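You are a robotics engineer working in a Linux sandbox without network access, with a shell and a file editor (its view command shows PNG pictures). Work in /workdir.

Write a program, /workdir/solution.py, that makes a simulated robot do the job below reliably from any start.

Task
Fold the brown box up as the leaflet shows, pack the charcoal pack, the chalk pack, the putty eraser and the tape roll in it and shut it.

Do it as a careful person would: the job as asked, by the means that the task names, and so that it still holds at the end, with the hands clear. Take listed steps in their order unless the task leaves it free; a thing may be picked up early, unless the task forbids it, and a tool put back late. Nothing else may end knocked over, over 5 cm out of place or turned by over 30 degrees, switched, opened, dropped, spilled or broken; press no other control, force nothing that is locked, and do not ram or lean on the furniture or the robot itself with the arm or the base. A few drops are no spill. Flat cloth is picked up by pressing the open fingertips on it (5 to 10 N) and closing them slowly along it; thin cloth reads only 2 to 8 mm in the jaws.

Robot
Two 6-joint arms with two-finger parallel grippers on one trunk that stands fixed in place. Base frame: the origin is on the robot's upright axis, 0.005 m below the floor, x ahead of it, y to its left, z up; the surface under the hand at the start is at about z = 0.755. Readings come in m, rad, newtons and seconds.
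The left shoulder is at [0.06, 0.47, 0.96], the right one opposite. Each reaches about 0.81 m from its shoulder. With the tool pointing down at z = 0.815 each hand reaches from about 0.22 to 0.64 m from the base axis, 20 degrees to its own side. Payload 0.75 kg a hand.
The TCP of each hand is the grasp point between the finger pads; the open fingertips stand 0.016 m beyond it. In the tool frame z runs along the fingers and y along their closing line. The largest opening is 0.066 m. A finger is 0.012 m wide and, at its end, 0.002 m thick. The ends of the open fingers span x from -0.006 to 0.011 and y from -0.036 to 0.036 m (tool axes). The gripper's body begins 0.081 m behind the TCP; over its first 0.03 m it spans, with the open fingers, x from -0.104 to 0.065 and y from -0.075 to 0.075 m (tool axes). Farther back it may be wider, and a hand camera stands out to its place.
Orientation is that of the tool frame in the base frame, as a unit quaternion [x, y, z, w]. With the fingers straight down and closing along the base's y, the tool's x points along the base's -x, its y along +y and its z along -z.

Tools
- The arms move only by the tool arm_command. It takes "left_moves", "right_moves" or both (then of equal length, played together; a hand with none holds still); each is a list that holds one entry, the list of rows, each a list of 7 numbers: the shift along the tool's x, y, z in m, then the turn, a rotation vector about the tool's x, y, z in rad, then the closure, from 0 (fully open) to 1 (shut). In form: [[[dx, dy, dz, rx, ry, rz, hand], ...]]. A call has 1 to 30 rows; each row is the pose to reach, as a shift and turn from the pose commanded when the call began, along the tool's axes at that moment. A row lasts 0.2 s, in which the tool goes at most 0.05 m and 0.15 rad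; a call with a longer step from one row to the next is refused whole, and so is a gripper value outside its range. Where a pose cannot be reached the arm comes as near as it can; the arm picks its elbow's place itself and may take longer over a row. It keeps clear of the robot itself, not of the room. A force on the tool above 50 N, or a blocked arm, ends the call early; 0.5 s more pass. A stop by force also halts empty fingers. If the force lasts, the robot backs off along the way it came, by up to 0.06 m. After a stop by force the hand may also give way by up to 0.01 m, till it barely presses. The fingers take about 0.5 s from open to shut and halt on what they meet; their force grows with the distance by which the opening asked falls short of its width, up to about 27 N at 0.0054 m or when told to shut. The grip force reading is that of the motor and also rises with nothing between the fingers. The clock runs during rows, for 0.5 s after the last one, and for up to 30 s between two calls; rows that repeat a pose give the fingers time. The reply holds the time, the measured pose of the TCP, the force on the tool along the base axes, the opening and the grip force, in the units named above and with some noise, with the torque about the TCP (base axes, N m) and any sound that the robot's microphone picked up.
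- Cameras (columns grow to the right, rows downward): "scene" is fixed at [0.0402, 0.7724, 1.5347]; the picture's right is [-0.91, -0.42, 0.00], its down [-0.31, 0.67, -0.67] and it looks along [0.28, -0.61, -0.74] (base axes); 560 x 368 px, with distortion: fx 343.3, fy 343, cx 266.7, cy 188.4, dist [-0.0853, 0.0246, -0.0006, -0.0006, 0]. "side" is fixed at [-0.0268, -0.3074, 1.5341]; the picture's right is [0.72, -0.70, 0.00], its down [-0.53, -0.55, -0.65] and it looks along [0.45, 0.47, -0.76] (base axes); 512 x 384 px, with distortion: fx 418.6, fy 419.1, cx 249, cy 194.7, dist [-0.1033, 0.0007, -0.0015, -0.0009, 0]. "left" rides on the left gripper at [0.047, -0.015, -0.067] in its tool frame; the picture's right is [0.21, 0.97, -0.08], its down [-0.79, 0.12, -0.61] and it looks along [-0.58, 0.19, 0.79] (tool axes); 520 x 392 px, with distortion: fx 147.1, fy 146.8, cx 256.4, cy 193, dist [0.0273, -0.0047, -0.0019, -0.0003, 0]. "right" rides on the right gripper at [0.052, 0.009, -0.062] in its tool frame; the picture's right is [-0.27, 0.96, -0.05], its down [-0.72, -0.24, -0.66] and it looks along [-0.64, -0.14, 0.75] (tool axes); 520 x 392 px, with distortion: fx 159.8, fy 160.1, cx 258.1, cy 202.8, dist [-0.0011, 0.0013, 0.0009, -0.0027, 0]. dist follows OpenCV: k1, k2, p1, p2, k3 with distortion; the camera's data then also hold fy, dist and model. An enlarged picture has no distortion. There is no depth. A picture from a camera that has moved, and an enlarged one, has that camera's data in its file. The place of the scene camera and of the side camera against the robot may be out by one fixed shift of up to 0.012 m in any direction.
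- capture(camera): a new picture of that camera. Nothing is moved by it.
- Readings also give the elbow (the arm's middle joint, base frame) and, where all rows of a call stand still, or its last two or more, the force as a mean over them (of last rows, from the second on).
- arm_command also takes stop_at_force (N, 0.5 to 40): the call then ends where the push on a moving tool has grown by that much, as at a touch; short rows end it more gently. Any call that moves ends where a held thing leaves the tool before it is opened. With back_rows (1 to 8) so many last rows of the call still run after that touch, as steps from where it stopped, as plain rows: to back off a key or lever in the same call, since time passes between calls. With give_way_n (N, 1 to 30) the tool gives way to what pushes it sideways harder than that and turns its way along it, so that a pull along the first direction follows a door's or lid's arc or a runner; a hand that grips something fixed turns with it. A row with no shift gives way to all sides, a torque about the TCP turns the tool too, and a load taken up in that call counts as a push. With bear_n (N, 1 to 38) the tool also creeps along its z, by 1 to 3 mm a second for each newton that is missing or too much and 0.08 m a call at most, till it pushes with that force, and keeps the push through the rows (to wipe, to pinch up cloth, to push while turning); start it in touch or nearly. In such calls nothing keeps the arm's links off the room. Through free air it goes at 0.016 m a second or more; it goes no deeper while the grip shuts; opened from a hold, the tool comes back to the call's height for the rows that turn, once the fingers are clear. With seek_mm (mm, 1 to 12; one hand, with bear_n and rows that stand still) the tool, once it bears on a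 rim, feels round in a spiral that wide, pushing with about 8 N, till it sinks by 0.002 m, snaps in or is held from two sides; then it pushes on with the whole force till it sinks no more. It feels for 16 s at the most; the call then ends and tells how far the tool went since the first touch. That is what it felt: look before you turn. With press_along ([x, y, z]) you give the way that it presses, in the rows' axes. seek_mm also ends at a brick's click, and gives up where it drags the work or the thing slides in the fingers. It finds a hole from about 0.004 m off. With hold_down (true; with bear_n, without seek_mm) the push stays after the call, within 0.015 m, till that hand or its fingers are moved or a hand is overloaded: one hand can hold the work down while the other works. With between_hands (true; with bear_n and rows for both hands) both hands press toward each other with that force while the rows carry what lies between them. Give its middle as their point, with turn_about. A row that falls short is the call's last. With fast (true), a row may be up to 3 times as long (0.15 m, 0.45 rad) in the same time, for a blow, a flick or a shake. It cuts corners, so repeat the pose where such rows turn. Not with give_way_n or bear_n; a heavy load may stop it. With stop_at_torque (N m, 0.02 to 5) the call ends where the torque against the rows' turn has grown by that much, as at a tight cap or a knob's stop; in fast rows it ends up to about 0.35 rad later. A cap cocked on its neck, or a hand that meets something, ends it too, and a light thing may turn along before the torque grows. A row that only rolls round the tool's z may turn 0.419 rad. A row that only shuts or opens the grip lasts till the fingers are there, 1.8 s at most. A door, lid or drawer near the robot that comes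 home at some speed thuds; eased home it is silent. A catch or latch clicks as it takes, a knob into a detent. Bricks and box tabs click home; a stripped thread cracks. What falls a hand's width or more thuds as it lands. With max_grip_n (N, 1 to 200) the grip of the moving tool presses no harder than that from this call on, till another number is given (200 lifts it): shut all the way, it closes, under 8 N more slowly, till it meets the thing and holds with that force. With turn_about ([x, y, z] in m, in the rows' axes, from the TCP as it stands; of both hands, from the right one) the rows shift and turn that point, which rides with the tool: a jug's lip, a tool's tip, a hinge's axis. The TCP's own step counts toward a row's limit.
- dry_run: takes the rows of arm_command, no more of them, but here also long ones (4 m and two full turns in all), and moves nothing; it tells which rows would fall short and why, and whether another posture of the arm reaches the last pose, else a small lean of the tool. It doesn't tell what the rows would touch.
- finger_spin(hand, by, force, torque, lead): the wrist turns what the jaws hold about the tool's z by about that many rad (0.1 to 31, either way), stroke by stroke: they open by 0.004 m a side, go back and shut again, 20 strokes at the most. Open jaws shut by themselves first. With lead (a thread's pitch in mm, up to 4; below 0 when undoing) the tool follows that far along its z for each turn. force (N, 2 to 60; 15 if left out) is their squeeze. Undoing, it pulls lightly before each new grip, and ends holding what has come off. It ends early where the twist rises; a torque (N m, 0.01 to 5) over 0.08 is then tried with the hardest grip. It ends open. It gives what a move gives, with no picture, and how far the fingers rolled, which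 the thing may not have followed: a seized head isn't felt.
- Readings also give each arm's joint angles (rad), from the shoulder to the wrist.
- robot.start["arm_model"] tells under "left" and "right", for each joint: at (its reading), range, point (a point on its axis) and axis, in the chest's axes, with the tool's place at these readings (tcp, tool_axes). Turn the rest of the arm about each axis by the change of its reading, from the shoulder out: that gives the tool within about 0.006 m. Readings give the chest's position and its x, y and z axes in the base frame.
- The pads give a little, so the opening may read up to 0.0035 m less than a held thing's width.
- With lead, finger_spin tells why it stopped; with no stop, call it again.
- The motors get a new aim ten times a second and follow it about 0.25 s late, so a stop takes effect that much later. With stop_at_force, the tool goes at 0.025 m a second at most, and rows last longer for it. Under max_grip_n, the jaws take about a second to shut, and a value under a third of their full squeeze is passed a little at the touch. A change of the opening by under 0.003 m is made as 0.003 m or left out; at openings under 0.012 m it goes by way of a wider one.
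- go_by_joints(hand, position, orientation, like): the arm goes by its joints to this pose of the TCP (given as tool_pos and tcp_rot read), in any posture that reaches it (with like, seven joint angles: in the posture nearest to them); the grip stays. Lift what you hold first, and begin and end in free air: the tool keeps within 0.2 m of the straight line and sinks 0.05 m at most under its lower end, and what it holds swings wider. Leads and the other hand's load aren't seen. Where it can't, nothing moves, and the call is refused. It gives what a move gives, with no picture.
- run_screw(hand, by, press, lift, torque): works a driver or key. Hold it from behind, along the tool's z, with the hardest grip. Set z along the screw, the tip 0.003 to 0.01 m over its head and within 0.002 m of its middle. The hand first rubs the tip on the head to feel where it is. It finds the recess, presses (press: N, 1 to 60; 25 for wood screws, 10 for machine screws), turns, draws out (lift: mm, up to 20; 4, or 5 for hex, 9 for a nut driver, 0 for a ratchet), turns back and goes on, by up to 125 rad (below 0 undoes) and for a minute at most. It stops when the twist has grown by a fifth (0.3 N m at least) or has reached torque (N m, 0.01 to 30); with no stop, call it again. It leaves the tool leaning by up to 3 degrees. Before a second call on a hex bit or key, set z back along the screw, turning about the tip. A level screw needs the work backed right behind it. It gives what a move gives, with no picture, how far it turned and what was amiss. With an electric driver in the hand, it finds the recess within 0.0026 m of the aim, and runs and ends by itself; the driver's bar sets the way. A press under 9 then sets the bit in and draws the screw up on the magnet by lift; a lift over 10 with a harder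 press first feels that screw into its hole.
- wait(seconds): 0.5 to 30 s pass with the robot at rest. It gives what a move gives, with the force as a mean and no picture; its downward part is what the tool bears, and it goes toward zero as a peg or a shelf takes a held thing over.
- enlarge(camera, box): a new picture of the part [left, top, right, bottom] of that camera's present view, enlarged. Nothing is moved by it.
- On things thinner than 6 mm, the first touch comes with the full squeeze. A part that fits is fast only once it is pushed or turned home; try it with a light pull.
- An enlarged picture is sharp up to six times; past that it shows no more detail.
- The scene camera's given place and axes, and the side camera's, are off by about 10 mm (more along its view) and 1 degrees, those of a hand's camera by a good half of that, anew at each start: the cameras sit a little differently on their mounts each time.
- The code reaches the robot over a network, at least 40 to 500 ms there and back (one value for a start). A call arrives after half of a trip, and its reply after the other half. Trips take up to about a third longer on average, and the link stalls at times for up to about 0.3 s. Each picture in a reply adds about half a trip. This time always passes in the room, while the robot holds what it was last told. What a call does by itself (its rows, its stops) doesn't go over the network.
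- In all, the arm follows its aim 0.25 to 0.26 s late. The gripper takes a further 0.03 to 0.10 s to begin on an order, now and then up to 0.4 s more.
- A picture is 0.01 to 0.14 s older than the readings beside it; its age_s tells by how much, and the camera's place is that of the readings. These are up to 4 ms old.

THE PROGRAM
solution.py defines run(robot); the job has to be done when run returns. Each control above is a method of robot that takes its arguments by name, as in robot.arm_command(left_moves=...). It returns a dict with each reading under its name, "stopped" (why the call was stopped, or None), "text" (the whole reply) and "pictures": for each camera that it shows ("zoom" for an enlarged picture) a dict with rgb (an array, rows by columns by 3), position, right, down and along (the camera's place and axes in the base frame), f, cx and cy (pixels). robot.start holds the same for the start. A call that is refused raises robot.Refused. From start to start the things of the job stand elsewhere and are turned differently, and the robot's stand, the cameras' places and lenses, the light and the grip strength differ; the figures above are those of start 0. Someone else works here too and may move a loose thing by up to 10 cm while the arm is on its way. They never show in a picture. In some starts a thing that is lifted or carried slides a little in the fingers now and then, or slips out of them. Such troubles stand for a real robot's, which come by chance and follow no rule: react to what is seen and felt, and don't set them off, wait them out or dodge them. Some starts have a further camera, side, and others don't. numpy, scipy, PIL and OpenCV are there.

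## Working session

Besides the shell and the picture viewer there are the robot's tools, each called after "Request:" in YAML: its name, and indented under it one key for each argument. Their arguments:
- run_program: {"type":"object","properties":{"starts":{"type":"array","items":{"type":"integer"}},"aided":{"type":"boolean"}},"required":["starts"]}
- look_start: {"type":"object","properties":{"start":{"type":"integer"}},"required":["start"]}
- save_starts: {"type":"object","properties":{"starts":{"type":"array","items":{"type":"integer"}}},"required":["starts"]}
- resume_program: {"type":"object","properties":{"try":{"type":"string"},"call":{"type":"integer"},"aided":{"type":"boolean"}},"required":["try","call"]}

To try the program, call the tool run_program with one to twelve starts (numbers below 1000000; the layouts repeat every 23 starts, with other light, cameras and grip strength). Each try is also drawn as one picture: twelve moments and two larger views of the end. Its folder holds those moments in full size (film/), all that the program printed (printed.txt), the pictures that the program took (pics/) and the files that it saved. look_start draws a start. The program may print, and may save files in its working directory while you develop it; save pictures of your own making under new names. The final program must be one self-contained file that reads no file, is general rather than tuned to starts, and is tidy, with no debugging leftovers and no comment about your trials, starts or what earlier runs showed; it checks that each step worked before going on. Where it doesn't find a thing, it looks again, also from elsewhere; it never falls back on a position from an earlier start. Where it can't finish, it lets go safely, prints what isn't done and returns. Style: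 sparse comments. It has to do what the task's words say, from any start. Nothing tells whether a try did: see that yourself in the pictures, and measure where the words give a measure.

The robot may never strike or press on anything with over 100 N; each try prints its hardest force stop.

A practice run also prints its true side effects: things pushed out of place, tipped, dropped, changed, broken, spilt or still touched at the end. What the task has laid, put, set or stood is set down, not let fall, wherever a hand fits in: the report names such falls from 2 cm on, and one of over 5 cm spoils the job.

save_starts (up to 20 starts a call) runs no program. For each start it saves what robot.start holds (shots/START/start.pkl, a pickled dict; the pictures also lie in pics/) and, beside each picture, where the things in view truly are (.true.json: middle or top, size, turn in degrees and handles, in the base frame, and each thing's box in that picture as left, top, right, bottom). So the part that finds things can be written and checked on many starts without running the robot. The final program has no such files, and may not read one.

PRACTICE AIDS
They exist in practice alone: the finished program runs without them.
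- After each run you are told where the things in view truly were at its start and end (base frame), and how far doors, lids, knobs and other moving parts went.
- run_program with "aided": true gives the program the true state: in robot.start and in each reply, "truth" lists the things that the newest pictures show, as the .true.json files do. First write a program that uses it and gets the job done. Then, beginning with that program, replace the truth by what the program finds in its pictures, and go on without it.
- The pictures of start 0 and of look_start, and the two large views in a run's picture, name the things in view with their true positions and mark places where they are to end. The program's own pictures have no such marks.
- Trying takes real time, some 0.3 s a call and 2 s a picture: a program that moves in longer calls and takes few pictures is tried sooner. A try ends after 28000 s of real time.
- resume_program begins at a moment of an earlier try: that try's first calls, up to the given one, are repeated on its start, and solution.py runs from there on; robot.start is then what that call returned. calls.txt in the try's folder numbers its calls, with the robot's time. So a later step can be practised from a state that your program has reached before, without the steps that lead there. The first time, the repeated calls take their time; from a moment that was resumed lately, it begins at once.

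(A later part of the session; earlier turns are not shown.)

View /workdir/v/m_scene0.png

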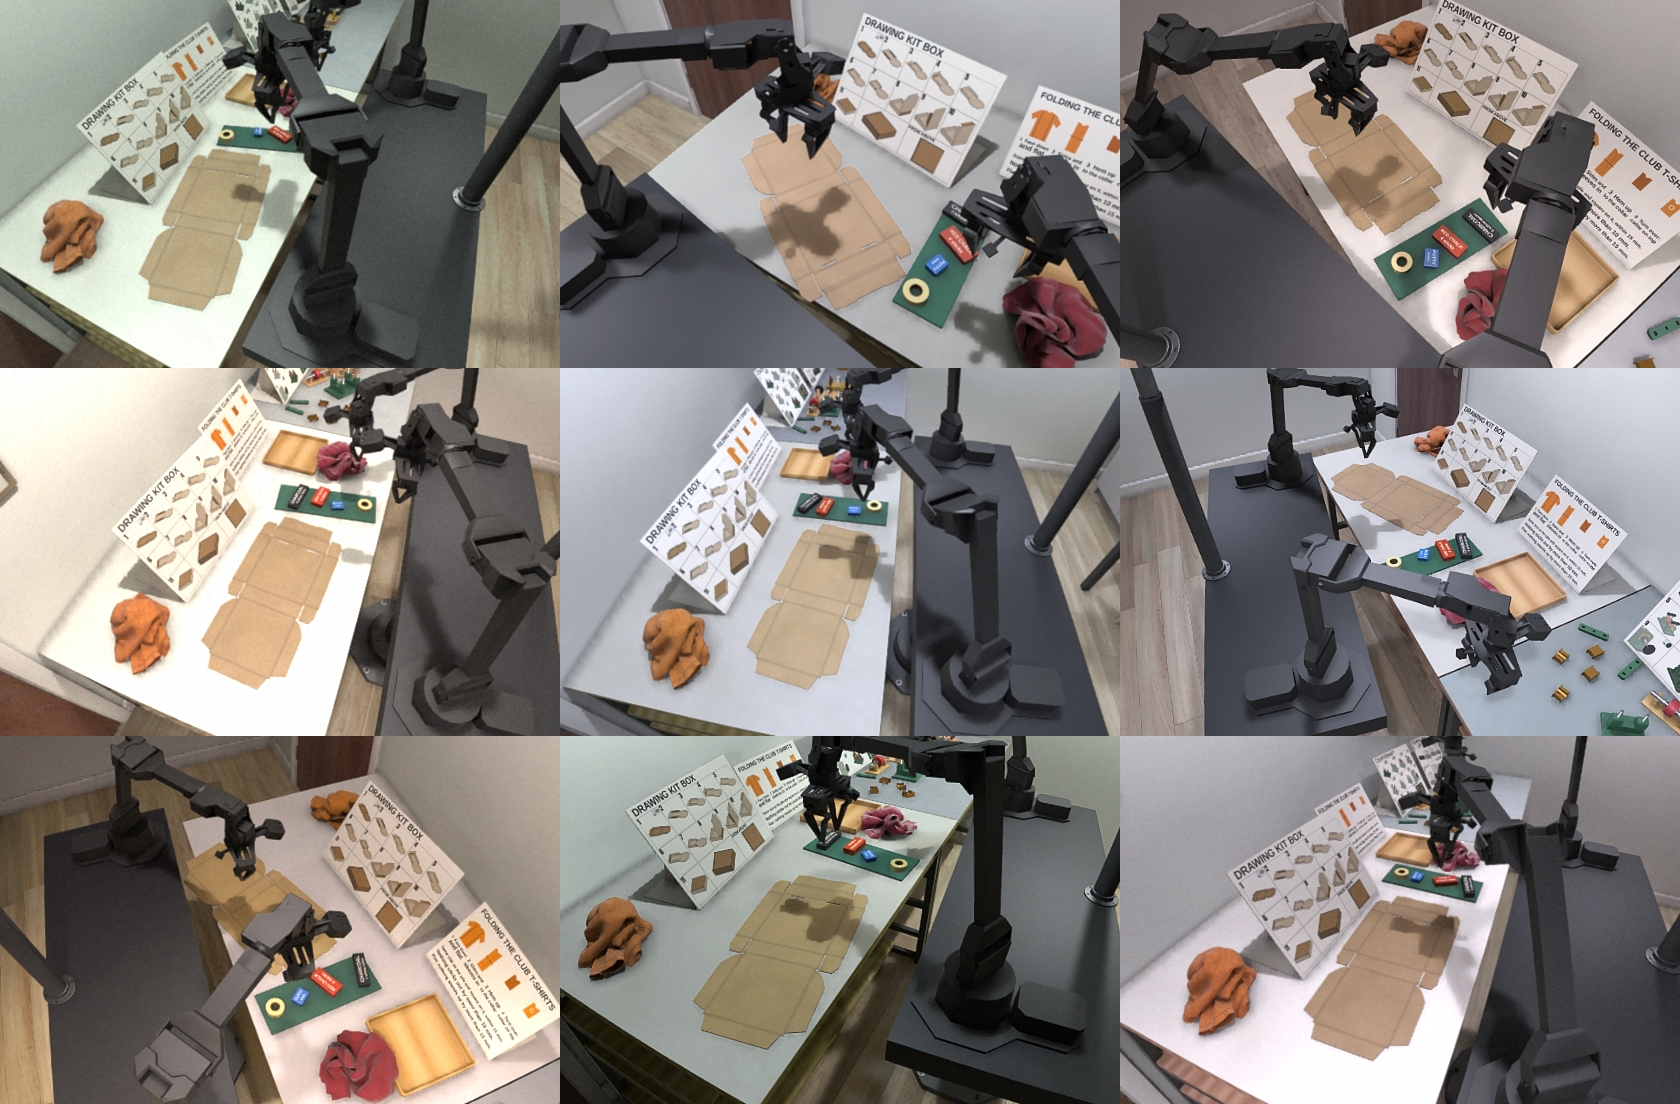

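View /workdir/v/m_side0.png

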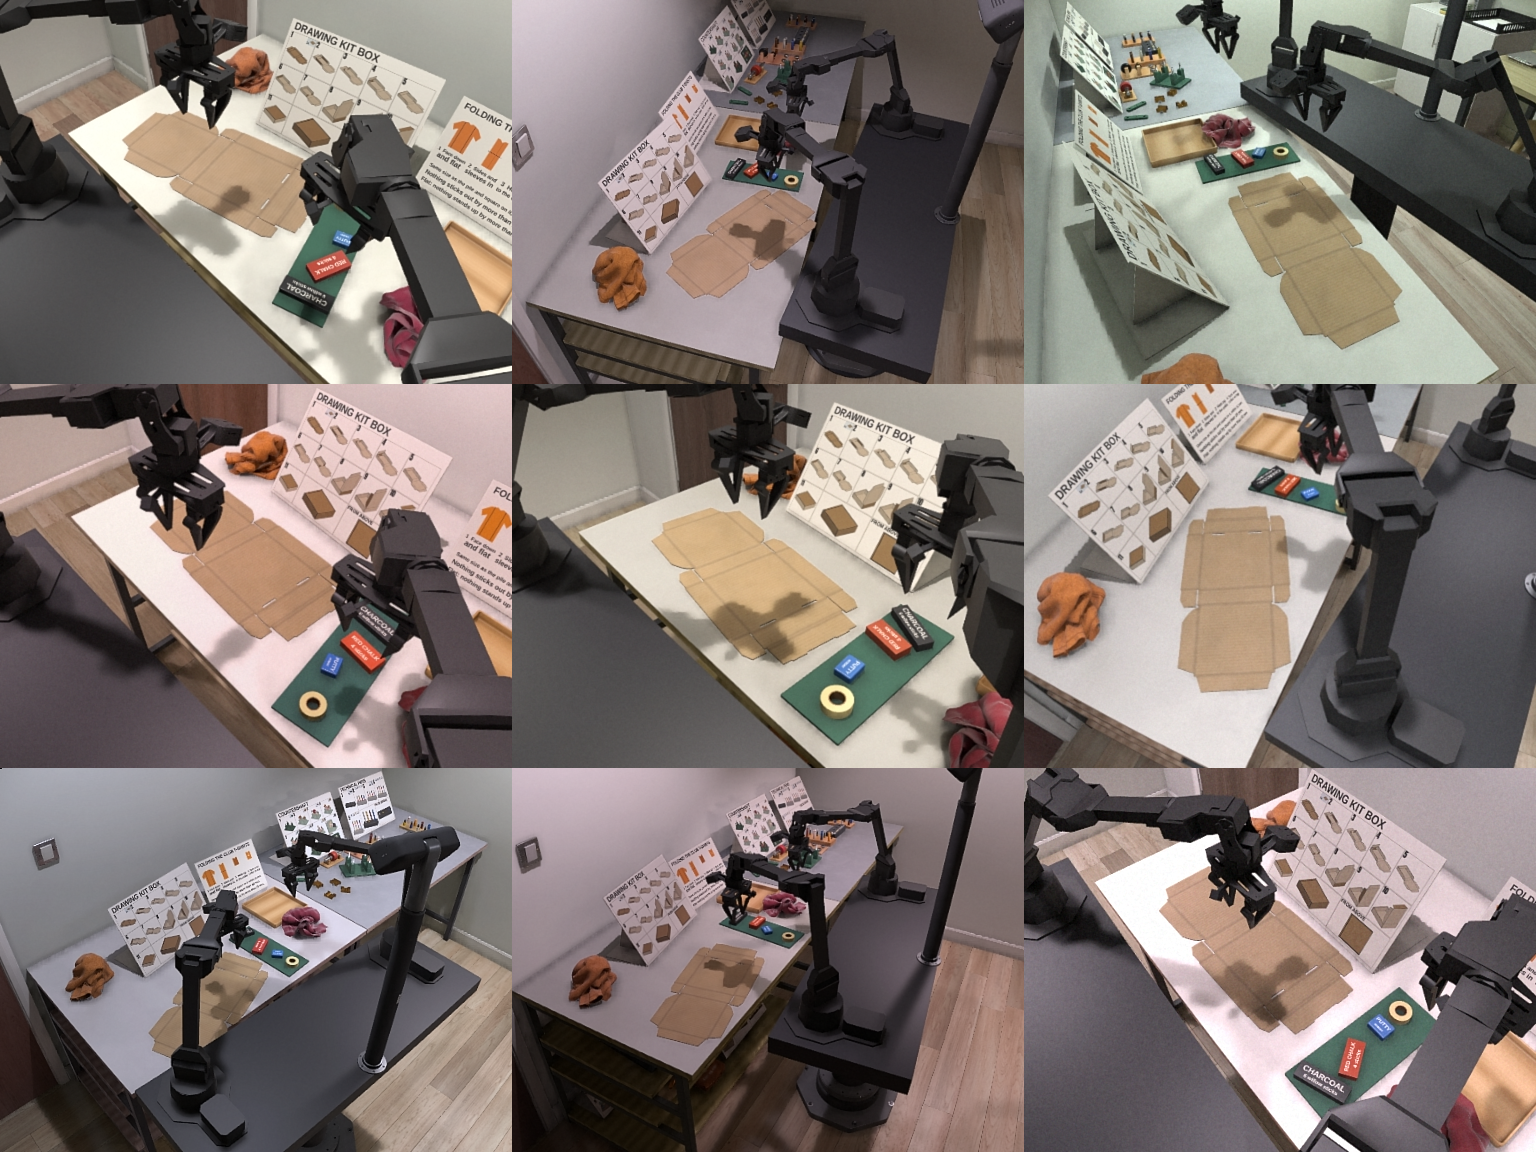

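```bash
cd /workdir; cat > solution.py <<'E'
import numpy as np, json, pickle
from PIL import Image
def run(robot):
    print(dir(robot))
    for t in robot.start.get('truth',[]): print(t)
    k=0
    for box in ([280,10,450,190],[285,15,345,75],[330,40,390,100],[380,55,440,115],[275,60,335,120],[315,75,375,135],[360,95,420,155],[290,100,390,180],[170,115,360,315],[220,215,360,315],[175,115,295,205],[190,160,310,250]):
        r=robot.enlarge(camera='scene',box=box)
        p=r['pictures']['zoom']
        print({a:(b if a!='rgb' else b.shape) for a,b in p.items()})
        Image.fromarray(p['rgb']).save(f'z{k}.png'); pickle.dump(p,open(f'z{k}.pkl','wb')); k+=1
    print(r['text'])
    print(r.keys())
E
```

```text
(no output)
```

Request:
run_program:
  starts: [1]
  aided: true

```text
start 1: the program ran to its end; ended at 7 s after 12 calls; force stops 0; side effects: none; picture: runs/002_start1/film.png
truly, at the start (base frame, m): brown box middle [0.39, 0.204, 0.743], turned -23.0 degrees; charcoal pack middle [0.594, -0.037, 0.758], turned -93.0 degrees; brown box inside top [0.391, 0.206, 0.745], turned -23.0 degrees; chalk pack middle [0.522, -0.057, 0.758], turned -110.0 degrees; putty eraser middle [0.447, -0.047, 0.759], turned 168.0 degrees; tape roll middle [0.366, -0.045, 0.759], turned 157.0 degrees; narrow green board middle [0.483, -0.052, 0.746], turned -82.0 degrees; red drape middle [0.463, -0.298, 0.76], its own corners [[0.43, -0.287, 0.742], [0.393, -0.362, 0.759], [0.545, -0.347, 0.742], [0.474, -0.208, 0.742]], 28% lying open; brown box left side middle [0.285, 0.249, 0.743], turned to 0.0 degrees (shut 90.0, open 0.0); brown box right front ear middle [0.447, 0.048, 0.743], turned to -0.0 degrees (shut 90.0, open 0.0); brown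 box inner wall middle [0.323, 0.047, 0.743], turned to 0.0 degrees (shut 90.0, open 0.0); brown box back wall middle [0.437, 0.314, 0.743], turned to -0.0 degrees (shut 90.0, open 0.0); brown box left back ear middle [0.332, 0.358, 0.743], turned to 0.0 degrees (shut 90.0, open 0.0); brown box front wall middle [0.344, 0.095, 0.743], turned to -0.0 degrees (shut 90.0, open 0.0); brown box left front ear middle [0.238, 0.137, 0.743], turned to -0.0 degrees (shut 90.0, open 0.0); brown box wall top middle [0.333, 0.071, 0.743], turned to 0.0 degrees (shut 90.0, open 0.0)
truly, at the end (base frame, m): brown box middle [0.39, 0.204, 0.743], turned -23.0 degrees; charcoal pack middle [0.594, -0.037, 0.758], turned -93.0 degrees; brown box inside top [0.391, 0.206, 0.745], turned -23.0 degrees; chalk pack middle [0.522, -0.057, 0.758], turned -110.0 degrees; putty eraser middle [0.447, -0.047, 0.759], turned 168.0 degrees; tape roll middle [0.366, -0.045, 0.759], turned 157.0 degrees; narrow green board middle [0.483, -0.052, 0.746], turned -82.0 degrees; red drape middle [0.463, -0.298, 0.76], its own corners [[0.43, -0.287, 0.742], [0.393, -0.362, 0.759], [0.545, -0.347, 0.742], [0.474, -0.208, 0.742]], 28% lying open; brown box left side middle [0.285, 0.249, 0.743], turned to 0.0 degrees (shut 90.0, open 0.0); brown box right front ear middle [0.447, 0.048, 0.743], turned to -0.0 degrees (shut 90.0, open 0.0); brown box inner wall middle [0.323, 0.047, 0.743], turned to 0.0 degrees (shut 90.0, open 0.0); brown box back wall middle [0.437, 0.314, 0.743], turned to -0.0 degrees (shut 90.0, open 0.0); brown box left back ear middle [0.332, 0.358, 0.743], turned to 0.0 degrees (shut 90.0, open 0.0); brown box front wall middle [0.344, 0.095, 0.743], turned to -0.0 degrees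 (shut 90.0, open 0.0); brown box left front ear middle [0.238, 0.137, 0.743], turned to -0.0 degrees (shut 90.0, open 0.0); brown box wall top middle [0.333, 0.071, 0.743], turned to 0.0 degrees (shut 90.0, open 0.0)
truly, parts that move: brown box left side turns from 90 (shut) to 0 (open) degrees: 0 at the start, 0 to 0 on the way, 0 at the end; brown box right front ear turns from 90 (shut) to 0 (open) degrees: -0 at the start, -0 to -0 on the way, -0 at the end; brown box inner wall turns from 90 (shut) to 0 (open) degrees: 0 at the start, 0 to 0 on the way, 0 at the end; brown box back wall turns from 90 (shut) to 0 (open) degrees: -0 at the start, -0 to -0 on the way, -0 at the end; brown box left back ear turns from 90 (shut) to 0 (open) degrees: 0 at the start, 0 to 0 on the way, 0 at the end; brown box front wall turns from 90 (shut) to 0 (open) degrees: -0 at the start, -0 to -0 on the way, -0 at the end; brown box left front ear turns from 90 (shut) to 0 (open) degrees: -0 at the start, -0 to -0 on the way, -0 at the end; brown box wall top turns from 90 (shut) to 0 (open) degrees: 0 at the start, 0 to 0 on the way, 0 at the end
69, 560, 3)}
{'position': array([-0.0024, -0.1816,  1.5413]), 'right': array([ 0.6354, -0.7721,  0.    ]), 'down': array([-0.6037, -0.4968, -0.6235]), 'along': array([ 0.4814,  0.3962, -0.7818]), 'f': 2386.4, 'cx': -477.4, 'cy': 799.0, 'age_s': 0.034, 'rgb': (369, 560, 3)}
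{'position': array([-0.0024, -0.1816,  1.5413]), 'right': array([ 0.6354, -0.7721,  0.    ]), 'down': array([-0.6037, -0.4968, -0.6235]), 'along': array([ 0.4814,  0.3962, -0.7818]), 'f': 2437.6, 'cx': 152.5, 'cy': 776.0, 'age_s': 0.045, 'rgb': (369, 560, 3)}
{'position': array([-0.0024, -0.1816,  1.5413]), 'right': array([ 0.6354, -0.7721,  0.    ]), 'down': array([-0.6037, -0.4968, -0.6235]), 'along': array([ 0.4814,  0.3962, -0.7818]), 'f': 2434.1, 'cx': -90.8, 'cy': 684.4, 'age_s': 0.015, 'rgb': (369, 560, 3)}
{'position': array([-0.0024, -0.1816,  1.5413]), 'right': array([ 0.6354, -0.7721,  0.    ]), 'down': array([-0.6037, -0.4968, -0.6235]), 'along': array([ 0.4814,  0.3962, -0.7818]), 'f': 2434.1, 'cx': -365.6, 'cy': 563.8, 'age_s': 0.026, 'rgb': (369, 560, 3)}
{'position': array([-0.0024, -0.1816,  1.5413]), 'right': array([ 0.6354, -0.7721,  0.    ]), 'down': array([-0.6037, -0.4968, -0.6235]), 'along': array([ 0.4814,  0.3962, -0.7818]), 'f': 1842.7, 'cx': 22.0, 'cy': 402.1, 'age_s': 0.027, 'rgb': (369, 560, 3)}
{'position': array([-0.0024, -0.1816,  1.5413]), 'right': array([ 0.6354, -0.7721,  0.    ]), 'down': array([-0.6037, -0.4968, -0.6235]), 'along': array([ 0.4814,  0.3962, -0.7818]), 'f': 732.9, 'cx': 315.9, 'cy': 132.6, 'age_s': 0.028, 'rgb': (369, 560, 3)}
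{'position': array([-0.0024, -0.1816,  1.5413]), 'right': array([ 0.6354, -0.7721,  0.    ]), 'down': array([-0.6037, -0.4968, -0.6235]), 'along': array([ 0.4814,  0.3962, -0.7818]), 'f': 1465.9, 'cx': 258.5, 'cy': -101.3, 'age_s': 0.029, 'rgb': (369, 560, 3)}
{'position': array([-0.0024, -0.1816,  1.5413]), 'right': array([ 0.6354, -0.7721,  0.    ]), 'down': array([-0.6037, -0.4968, -0.6235]), 'along': array([ 0.4814,  0.3962, -0.7818]), 'f': 1637.5, 'cx': 481.9, 'cy': 296.0, 'age_s': 0.04, 'rgb': (369, 560, 3)}
{'position': array([-0.0024, -0.1816,  1.5413]), 'right': array([ 0.6354, -0.7721,  0.    ]), 'down': array([-0.6037, -0.4968, -0.6235]), 'along': array([ 0.4814,  0.3962, -0.7818]), 'f': 1640.7, 'cx': 420.3, 'cy': 111.3, 'age_s': 0.028, 'rgb': (369, 560, 3)}
4.07 times; it has an f, cx and cy of its own
dict_keys(['stopped', 'text', '4.07 times; it has an f, cx and cy of its own', 'truth', 'pictures'])
```

```bash
cd /workdir; ls -R runs/002_start1 | head -80; head -c 5000 runs/002_start1/printed.txt; cat runs/002_start1/calls.txt; cat > mont.py <<'E'
import sys
from PIL import Image, ImageDraw
out=sys.argv[1]; n=int(sys.argv[2]); fs=sys.argv[3:]
ims=[Image.open(f).convert('RGB') for f in fs]
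w=max(m.size[0] for m in ims);h=max(m.size[1] for m in ims)
M=Image.new('RGB',(n*w,(len(ims)+n-1)//n*h))
d=ImageDraw.Draw(M)
for i,m in enumerate(ims):
    M.paste(m,(i%n*w,i//n*h)); d.text((i%n*w+3,i//n*h+3),fs[i].split('/')[-1],fill=(255,255,0),stroke_width=1,stroke_fill=(0,0,0))
M.save(out)
E
cd runs/002_start1; python3 ../../mont.py ../../v/a.png 3 z0.png z1.png z2.png z3.png z4.png z5.png z6.png z7.png;  python3 ../../mont.py ../../v/b.png 2 z8.png z9.png z10.png z11.png
```

```text
runs/002_start1:
calls.txt
film
film.png
pics
printed.txt
solution.py
z0.pkl
z0.png
z1.pkl
z1.png
z10.pkl
z10.png
z11.pkl
z11.png
z2.pkl
z2.png
z3.pkl
z3.png
z4.pkl
z4.png
z5.pkl
z5.png
z6.pkl
z6.png
z7.pkl
z7.png
z8.pkl
z8.png
z9.pkl
z9.png

runs/002_start1/film:
00_0s.png
01_0s.png
02_0s.png
03_5s.png
04_5s.png
05_5s.png
06_5s.png
07_5s.png
08_5s.png
09_7s.png
10_7s.png
11_7s.png

runs/002_start1/pics:
000_left.json
000_left.png
000_right.json
000_right.png
000_scene.json
000_scene.png
000_side.json
000_side.png
001_zoom.json
001_zoom.png
002_zoom.json
002_zoom.png
003_zoom.json
003_zoom.png
004_zoom.json
004_zoom.png
005_zoom.json
005_zoom.png
006_zoom.json
006_zoom.png
007_zoom.json
007_zoom.png
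008_zoom.json
008_zoom.png
009_zoom.json
009_zoom.png
010_zoom.json
010_zoom.png
012_zoom.json
012_zoom.png
013_zoom.json
013_zoom.png
['Refused', '__class__', '__copy__', '__deepcopy__', '__delattr__', '__dict__', '__dir__', '__doc__', '__eq__', '__firstlineno__', '__format__', '__ge__', '__getattr__', '__getattribute__', '__getstate__', '__gt__', '__hash__', '__init__', '__init_subclass__', '__le__', '__lt__', '__module__', '__ne__', '__new__', '__reduce__', '__reduce_ex__', '__repr__', '__setattr__', '__sizeof__', '__static_attributes__', '__str__', '__subclasshook__', '__weakref__', '_answer', '_n', 'start']
{'name': 'brown box', 'centre': [0.39, 0.204, 0.743], 'size': [0.183, 0.193, 0.003], 'yaw': -23.0, 'tilt': 0, 'foot_top_z': [0.742, 0.745]}
{'name': 'charcoal pack', 'centre': [0.594, -0.037, 0.758], 'size': [0.112, 0.036, 0.018], 'yaw': -93.0, 'tilt': 0, 'foot_top_z': [0.75, 0.767]}
{'name': 'brown box inside', 'top': [0.391, 0.206, 0.745], 'size': [0.156, 0.156], 'yaw': -23.0}
{'name': 'chalk pack', 'centre': [0.522, -0.057, 0.758], 'size': [0.087, 0.041, 0.017], 'yaw': -110.0, 'tilt': 0, 'foot_top_z': [0.75, 0.767]}
{'name': 'putty eraser', 'centre': [0.447, -0.047, 0.759], 'size': [0.042, 0.032, 0.018], 'yaw': 168.0, 'tilt': 0, 'foot_top_z': [0.75, 0.768]}
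{'name': 'tape roll', 'centre': [0.366, -0.045, 0.759], 'size': [0.053, 0.053, 0.019], 'yaw': 157.0, 'tilt': 0, 'foot_top_z': [0.75, 0.768]}
{'name': 'narrow green board', 'centre': [0.483, -0.052, 0.746], 'size': [0.113, 0.303, 0.008], 'yaw': -82.0, 'tilt': 0, 'foot_top_z': [0.742, 0.75]}
{'name': 'red drape', 'centre': [0.463, -0.298, 0.76], 'corners': [[0.393, -0.362, 0.759], [0.56, -0.372, 0.754], [0.552, -0.239, 0.771], [0.459, -0.201, 0.742]], 'top_z': 0.802, 'own_corners': [[0.43, -0.287, 0.742], [0.393, -0.362, 0.759], [0.545, -0.347, 0.742], [0.474, -0.208, 0.742]], 'lies_open': 0.28}
{'name': 'brown box left side', 'centre': [0.285, 0.249, 0.743], 'moves': 'turns', 'axis': [0.39, 0.92, 0.0], 'pivot': [0.306, 0.24, 0.743], 'now': 0.0, 'shut_open': [90.0, 0.0]}
{'name': 'brown box right front ear', 'centre': [0.447, 0.048, 0.743], 'handles': [[0.435, 0.029, 0.743]], 'moves': 'turns', 'axis': [-0.92, 0.39, 0.0], 'pivot': [0.459, 0.074, 0.743], 'now': -0.0, 'shut_open': [90.0, 0.0]}
{'name': 'brown box inner wall', 'centre': [0.323, 0.047, 0.743], 'handles': [[0.318, 0.034, 0.743]], 'moves': 'turns', 'axis': [-0.92, 0.39, 0.0], 'pivot': [0.332, 0.068, 0.743], 'now': 0.0, 'shut_open': [90.0, 0.0]}
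{'name': 'brown box back wall', 'centre': [0.437, 0.314, 0.743], 'moves': 'turns', 'axis': [0.92, -0.39, 0.0], 'pivot': [0.428, 0.293, 0.743], 'now': -0.0, 'shut_open': [90.0, 0.0]}
{'name': 'brown box left back ear', 'centre': [0.332, 0.358, 0.743], 'handles': [[0.348, 0.372, 0.743]], 'moves': 'turns', 'axis': [0.92, -0.39, 0.0], 'pivot': [0.321, 0.335, 0.743], 'now': 0.0, 'shut_open': [90.0, 0.0]}
{'name': 'brown box front wall', 'centre': [0.344, 0.095, 0.743], 'moves': 'turns', 'axis': [-0.92, 0.39, 0.0], 'pivot': [0.352, 0.116, 0.743], 'now': -0.0, 'shut_open': [90.0, 0.0]}
{'name': 'brown box left front ear', 'centre': [0.238, 0.137, 0.743], 'handles': [[0.237, 0.113, 0.743]], 'moves': 'turns', 'axis': [-0.92, 0.39, 0.0], 'pivot': [0.248, 0.164, 0.743], 'now': -0.0, 'shut_open': [90.0, 0.0]}
{'name': 'brown box wall top', 'centre': [0.333, 0.071, 0.743], 'moves': 'turns', 'axis': [-0.92, 0.39, 0.0], 'pivot': [0.335, 0.074, 0.743], 'now': 0.0, 'shut_open': [90.0, 0.0]}
{'position': array([-0.0024, -0.1816,  1.5413]), 'right': array([ 0.6354, -0.7721,  0.    ]), 'down': array([-0.6037, -0.4968, -0.6235]), 'along': array([ 0.4814,  0.3962, -0.7818]), 'f': 801.8, 'cx': 114.0, 'cy': 363.3, 'age_s': 0.031, 'rgb': (369, 560, 3)}
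{'position': array([-0.0024, -0.1816,  1.5413]), 'right': array([ 0.6354, -0.7721,  0.    ]), 'down': array([-0.6037, -0.4968, -0.6235]), 'along': array([ 0.4814,  0.3962, -0.7818]), 'f': 2389.8, 'cx': 94.1, 'cy': 1038.4, 'age_s': 0.022, 'rgb': (369, 560, 3)}
{'position': array([-0.0024, -0.1816,  1.5413]), 'right': array([ 0.6354, -0.7721,  0.    ]), 'down': array([-0.6037, -0.4968, -0.6235]), 'along': array([ 0.4814,  0.3962, -0.7818]), 'f': 2396.5, 'cx': -177.1, 'cy': 889.5, 'age_s': 0.023, 'rgb': (369, 560, 3)}
{'position': array([-0.0024, -0.1816,  1.5413]), 'right': array([ 0.6354, -0.7721,  0.    ]), 'down': array([-0.6037, -0.4968, -0.6235]), 'along': array([ 0.4814,  0.3962, -0.7818]), 'f': 2386.4, 'cx': -477.4, 'cy': 799.0, 'age_s': 0.034, 'rgb': (369, 560, 3)}
{'position': array([-0.0024, -0.1816,  1.5413]), 'right': array([ 0.6354, -0.7721,  0.    ]), 'down': array([-0.6037, -0.4968, -0.6235]), 'along': array([ 0.4814,  0.3962, -0.7818]), 'f': 2437.6, 'cx': 152.5, 'cy': 776.0, 'age_s': 0.045, 'rgb': (369, 560, 3)}
{'position': array([-0.0024, -0.1816,  1.5413]), 'right': array([ 0.6354, -0.7721,  0.    ]), 'down': array([-0.6037, -0.4968, -0.6235]), 'along': array([ 0.4814,  0.3962, -0.7818]), 'f': 2434.1, 'cx': -90.8, 'cy': 684.4, 'age_s': 0.015, 'rgb': (369, 560, 3)}
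{'position': array([-0.0024, -0.1816,  1.5413]), 'right': array([ 0.6354, 1 0.2 s enlarge
2 0.7 s enlarge
3 1.3 s enlarge
4 1.9 s enlarge
5 2.5 s enlarge
6 3.1 s enlarge
7 3.7 s enlarge
8 4.3 s enlarge
9 4.8 s enlarge
10 5.4 s enlarge
11 6.0 s enlarge
12 6.6 s enlarge
```

View /workdir/v/a.png

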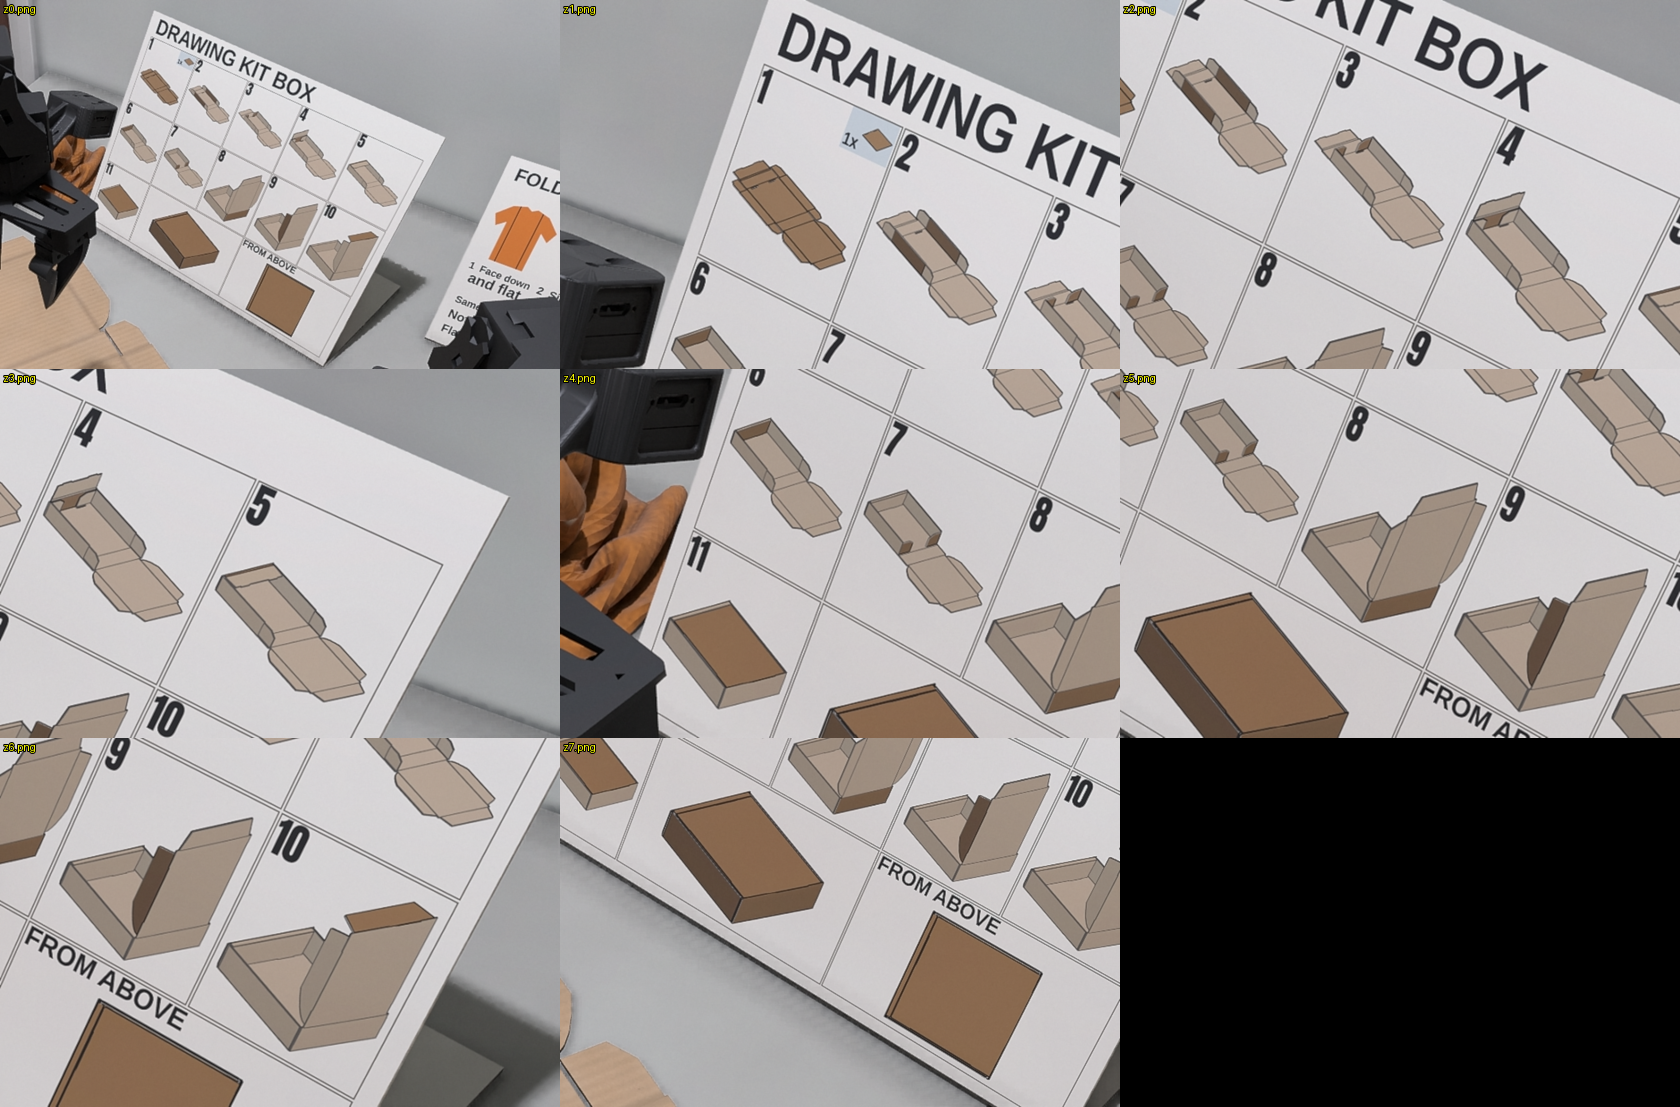

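View /workdir/v/b.png

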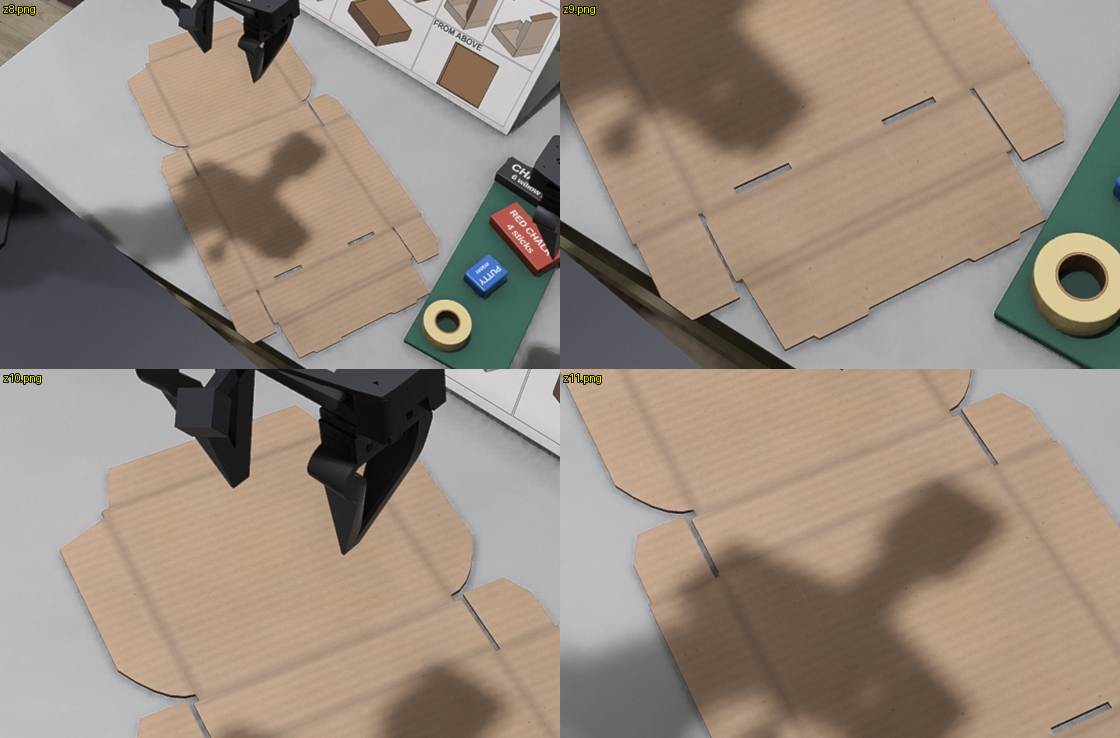

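```bash
cd /workdir; cat > d2.py <<'E'
import json,glob,pickle,numpy as np
parts={}
for s in range(20):
    d=pickle.load(open(f'shots/{s}/start.pkl','rb'))
    th={}
    for f in glob.glob(f'shots/{s}/pics/*.true.json'):
        for t in json.load(open(f))['things']: th[t['name']]=t
    b=th['brown box'];c=np.array(b['centre']);a=np.radians(b['yaw'])
    R=np.array([[np.cos(a),-np.sin(a),0],[np.sin(a),np.cos(a),0],[0,0,1]])
    L=np.array(d['arm_model']['left']['point'][1])+d['chest position'];Rr=np.array(d['arm_model']['right']['point'][1])+d['chest position']
    print(s,list(d['pictures']),L,'box',c,b['yaw'],'L',np.round((L-c)@R,2),'R',np.round((Rr-c)@R,2),d['left_tool_pos'],d['right_tool_pos'], d['pictures']['left']['f'],d['pictures']['right']['f'],d['pictures']['scene']['f'])
    for k,t in th.items():
        if 'moves' in t:
            parts.setdefault(k,[]).append(np.r_[(np.array(t['centre'])-c)@R,(np.array(t['pivot'])-c)@R,(np.array(t.get('handles',[c])[0])-c)@R,t['now'],t['shut_open'][0]])
np.set_printoptions(suppress=True,linewidth=200,precision=1)
for k,v in parts.items():
    v=np.array(v);print(k,len(v),v.mean(0)[:9]*1000,v[:,9].max(),v[0,10])
E
python3 d2.py
cat > rect.py <<'E'
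import pickle,numpy as np,cv2
from PIL import Image
c=np.array([0.39,0.204,0.745]);a=np.radians(-23)
R=np.array([[np.cos(a),-np.sin(a),0],[np.sin(a),np.cos(a),0],[0,0,1]])
s=2800
v,u=np.meshgrid(np.arange(-0.22,0.40,1/s),np.arange(-0.16,0.16,1/s))
P=np.stack([u,v,0*u],-1)@R.T+c
out=np.zeros(u.shape+(3,),np.uint8)
for k in (8,10,11,9):
    p=pickle.load(open(f'runs/002_start1/z{k}.pkl','rb'))
    d=P-p['position'];z=d@p['along']
    x=(d@p['right']/z*p['f']+p['cx']).astype('f4');y=(d@p['down']/z*p['f']+p['cy']).astype('f4')
    m=(x>1)&(y>1)&(x<558)&(y<367)
    out[m]=cv2.remap(p['rgb'],x,y,cv2.INTER_CUBIC)[m]
Image.fromarray(out).save('v/a.png')
E
python3 rect.py
```

```text
0 ['scene', 'right', 'left', 'side'] [0.06   0.4701 0.96  ] box [0.468 0.219 0.756] 13.0 L [-0.34  0.34  0.2 ] R [-0.55 -0.58  0.2 ] [0.3115, 0.1697, 1.0776] [0.3245, -0.1424, 1.0224] 147.1 159.8 343.3
1 ['scene', 'right', 'left', 'side'] [0.0601 0.4699 0.96  ] box [0.39  0.204 0.743] -23.0 L [-0.41  0.12  0.22] R [-0.04 -0.75  0.22] [0.3467, 0.2342, 1.0327] [0.3917, -0.1464, 0.9794] 207.0 173.1 402.8
2 ['scene', 'right', 'left', 'side'] [0.0601 0.4701 0.9601] box [0.425 0.055 0.745] -12.0 L [-0.44  0.33  0.22] R [-0.25 -0.59  0.22] [0.3528, 0.0331, 1.0094] [0.3778, -0.3493, 1.0706] 219.2 146.3 369.8
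3 ['scene', 'right', 'left', 'side'] [0.0601 0.47   0.9599] box [0.51  0.186 0.755] -5.0 L [-0.47  0.24  0.2 ] R [-0.39 -0.69  0.2 ] [0.2732, 0.0986, 1.0824] [0.3856, -0.1604, 0.9609] 179.1 144.7 347.3
4 ['scene', 'right', 'left', 'side'] [0.06 0.47 0.96] box [0.434 0.131 0.757] -9.0 L [-0.42  0.28  0.2 ] R [-0.28 -0.65  0.2 ] [0.3484, 0.0664, 1.0303] [0.4033, -0.2363, 0.9914] 177.3 168.1 333.7
5 ['scene', 'right', 'left', 'side'] [0.0599 0.4701 0.9599] box [0.502 0.254 0.755] 35.0 L [-0.24  0.43  0.2 ] R [-0.78 -0.34  0.2 ] [0.317, 0.1584, 1.0835] [0.3625, -0.6721, 1.0416] 183.5 185.6 455.3
6 ['scene', 'right', 'left', 'side'] [0.0601 0.47   0.9601] box [0.417 0.099 0.752] 24.0 L [-0.18  0.48  0.21] R [-0.56 -0.37  0.21] [0.3358, 0.1118, 1.0044] [0.3533, -0.2246, 1.0767] 153.5 166.8 455.3
7 ['scene', 'right', 'left', 'side'] [0.0599 0.4702 0.96  ] box [0.491 0.307 0.761] 6.0 L [-0.41  0.21  0.2 ] R [-0.51 -0.73  0.2 ] [0.4321, 0.2648, 1.0076] [0.3406, -0.0975, 1.0439] 160.7 189.1 411.1
8 ['scene', 'right', 'left', 'side'] [0.06   0.4699 0.9599] box [0.437 0.072 0.742] 2.0 L [-0.36  0.41  0.22] R [-0.4  -0.53  0.22] [0.3528, 0.029, 0.9947] [0.4392, -0.3638, 1.0568] 168.5 161.7 343.4
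9 ['scene', 'right', 'left', 'side'] [0.0601 0.4699 0.9601] box [0.462 0.166 0.754] 3.0 L [-0.39  0.32  0.21] R [-0.43 -0.61  0.21] [0.2665, 0.1144, 1.0723] [0.3954, -0.2024, 1.0006] 174.8 149.7 314.7
10 ['scene', 'right', 'left', 'side'] [0.06 0.47 0.96] box [0.443 0.124 0.75 ] 9.0 L [-0.32  0.4   0.21] R [-0.47 -0.53  0.21] [0.3389, 0.1029, 1.0216] [0.3522, -0.2251, 1.0585] 203.0 162.3 405.8
11 ['scene', 'right', 'left', 'side'] [0.06   0.47   0.9599] box [0.399 0.104 0.749] -24.0 L [-0.46  0.2   0.21] R [-0.08 -0.66  0.21] [0.3319, 0.1242, 1.0345] [0.3702, -0.1939, 1.0193] 174.7 187.1 368.9
12 ['scene', 'right', 'left', 'side'] [0.0599 0.4699 0.96  ] box [0.502 0.234 0.754] 4.0 L [-0.42  0.27  0.21] R [-0.49 -0.67  0.21] [0.3242, 0.1424, 1.0421] [0.3298, -0.1282, 1.0063] 171.1 182.4 395.2
13 ['scene', 'right', 'left', 'side'] [0.0601 0.4699 0.9601] box [0.48  0.184 0.76 ] 9.0 L [-0.37  0.35  0.2 ] R [-0.52 -0.58  0.2 ] [0.3632, 0.2074, 1.0024] [0.3415, -0.7012, 1.047] 174.1 222.6 334.0
14 ['scene', 'right', 'left', 'side'] [0.0601 0.4702 0.96  ] box [0.458 0.309 0.76 ] 6.0 L [-0.38  0.2   0.2 ] R [-0.48 -0.73  0.2 ] [0.372, 0.2932, 1.0938] [0.3536, -0.0179, 1.0058] 206.0 157.7 455.3
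15 ['scene', 'right', 'left', 'side'] [0.0601 0.4701 0.96  ] box [0.437 0.188 0.754] 4.0 L [-0.36  0.31  0.21] R [-0.42 -0.63  0.21] [0.3674, 0.2, 0.9879] [0.2797, -0.075, 1.0784] 183.2 176.2 455.3
16 ['scene', 'right', 'left', 'side'] [0.0601 0.4699 0.9599] box [0.429 0.153 0.749] 9.0 L [-0.31  0.37  0.21] R [-0.46 -0.56  0.21] [0.2768, 0.0871, 1.0762] [0.3108, -0.7323, 0.9994] 186.8 180.6 382.4
17 ['scene', 'right', 'left', 'side'] [0.0599 0.4698 0.9599] box [0.441 0.307 0.754] 4.0 L [-0.37  0.19  0.21] R [-0.43 -0.75  0.21] [0.4328, 0.3606, 0.991] [0.3377, -0.1061, 1.0234] 167.8 204.7 445.3
18 ['scene', 'right', 'left', 'side'] [0.0601 0.4698 0.9599] box [0.385 0.099 0.756] 10.0 L [-0.26  0.42  0.2 ] R [-0.42 -0.5   0.2 ] [0.2841, 0.0591, 1.0616] [0.338, -0.247, 1.026] 196.3 165.3 459.8
19 ['scene', 'right', 'left', 'side'] [0.0598 0.47   0.9599] box [0.449 0.172 0.742] 3.0 L [-0.37  0.32  0.22] R [-0.42 -0.62  0.22] [0.3288, 0.1321, 1.0474] [0.2661, -0.1149, 1.0751] 161.7 151.3 345.9
brown box left side 20 [-114.1   -0.1    0.   -91.3   -0.1    0.     0.     0.     0. ] 0.0 90.0
brown box left front ear 20 [-113.8 -121.8    0.  -114.6  -93.3    0.  -104.6 -144.     0. ] -0.0 90.0
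brown box left back ear 20 [-113.9  118.6    0.  -114.8   93.2    0.  -104.8  137.6    0. ] 0.0 90.0
brown box inner wall 17 [   0.4 -170.6    0.     0.3 -148.3    0.     0.3 -184.5    0. ] 0.0 90.0
brown box front wall 20 [   0.3 -119.3    0.     0.2  -96.5    0.     0.     0.     0. ] -0.0 90.0
brown box wall top 20 [   0.1 -145.2    0.     0.3 -141.5    0.     0.     0.     0. ] -0.0 90.0
brown box back wall 17 [ -0.1 119.3   0.   -0.   96.7   0.    0.    0.    0. ] -0.0 90.0
brown box left lid wing 7 [-104.8  236.2    0.   -87.2  233.5    0.  -116.2  246.4    0. ] 0.0 90.0
brown box right front ear 11 [ 114.  -121.5    0.   114.7  -93.     0.   109.9 -144.     0. ] -0.0 90.0
brown box right side 12 [114.3   0.2   0.   91.6   0.3   0.    0.    0.    0. ] 0.0 90.0
brown box right back ear 3 [114.1 118.9   0.  115.1  92.9   0.  110.2 137.9   0. ] 0.0 90.0
brown box lid 3 [  0.9 233.4   0.    0.2 141.8   0.    0.    0.    0. ] 0.0 90.0
```

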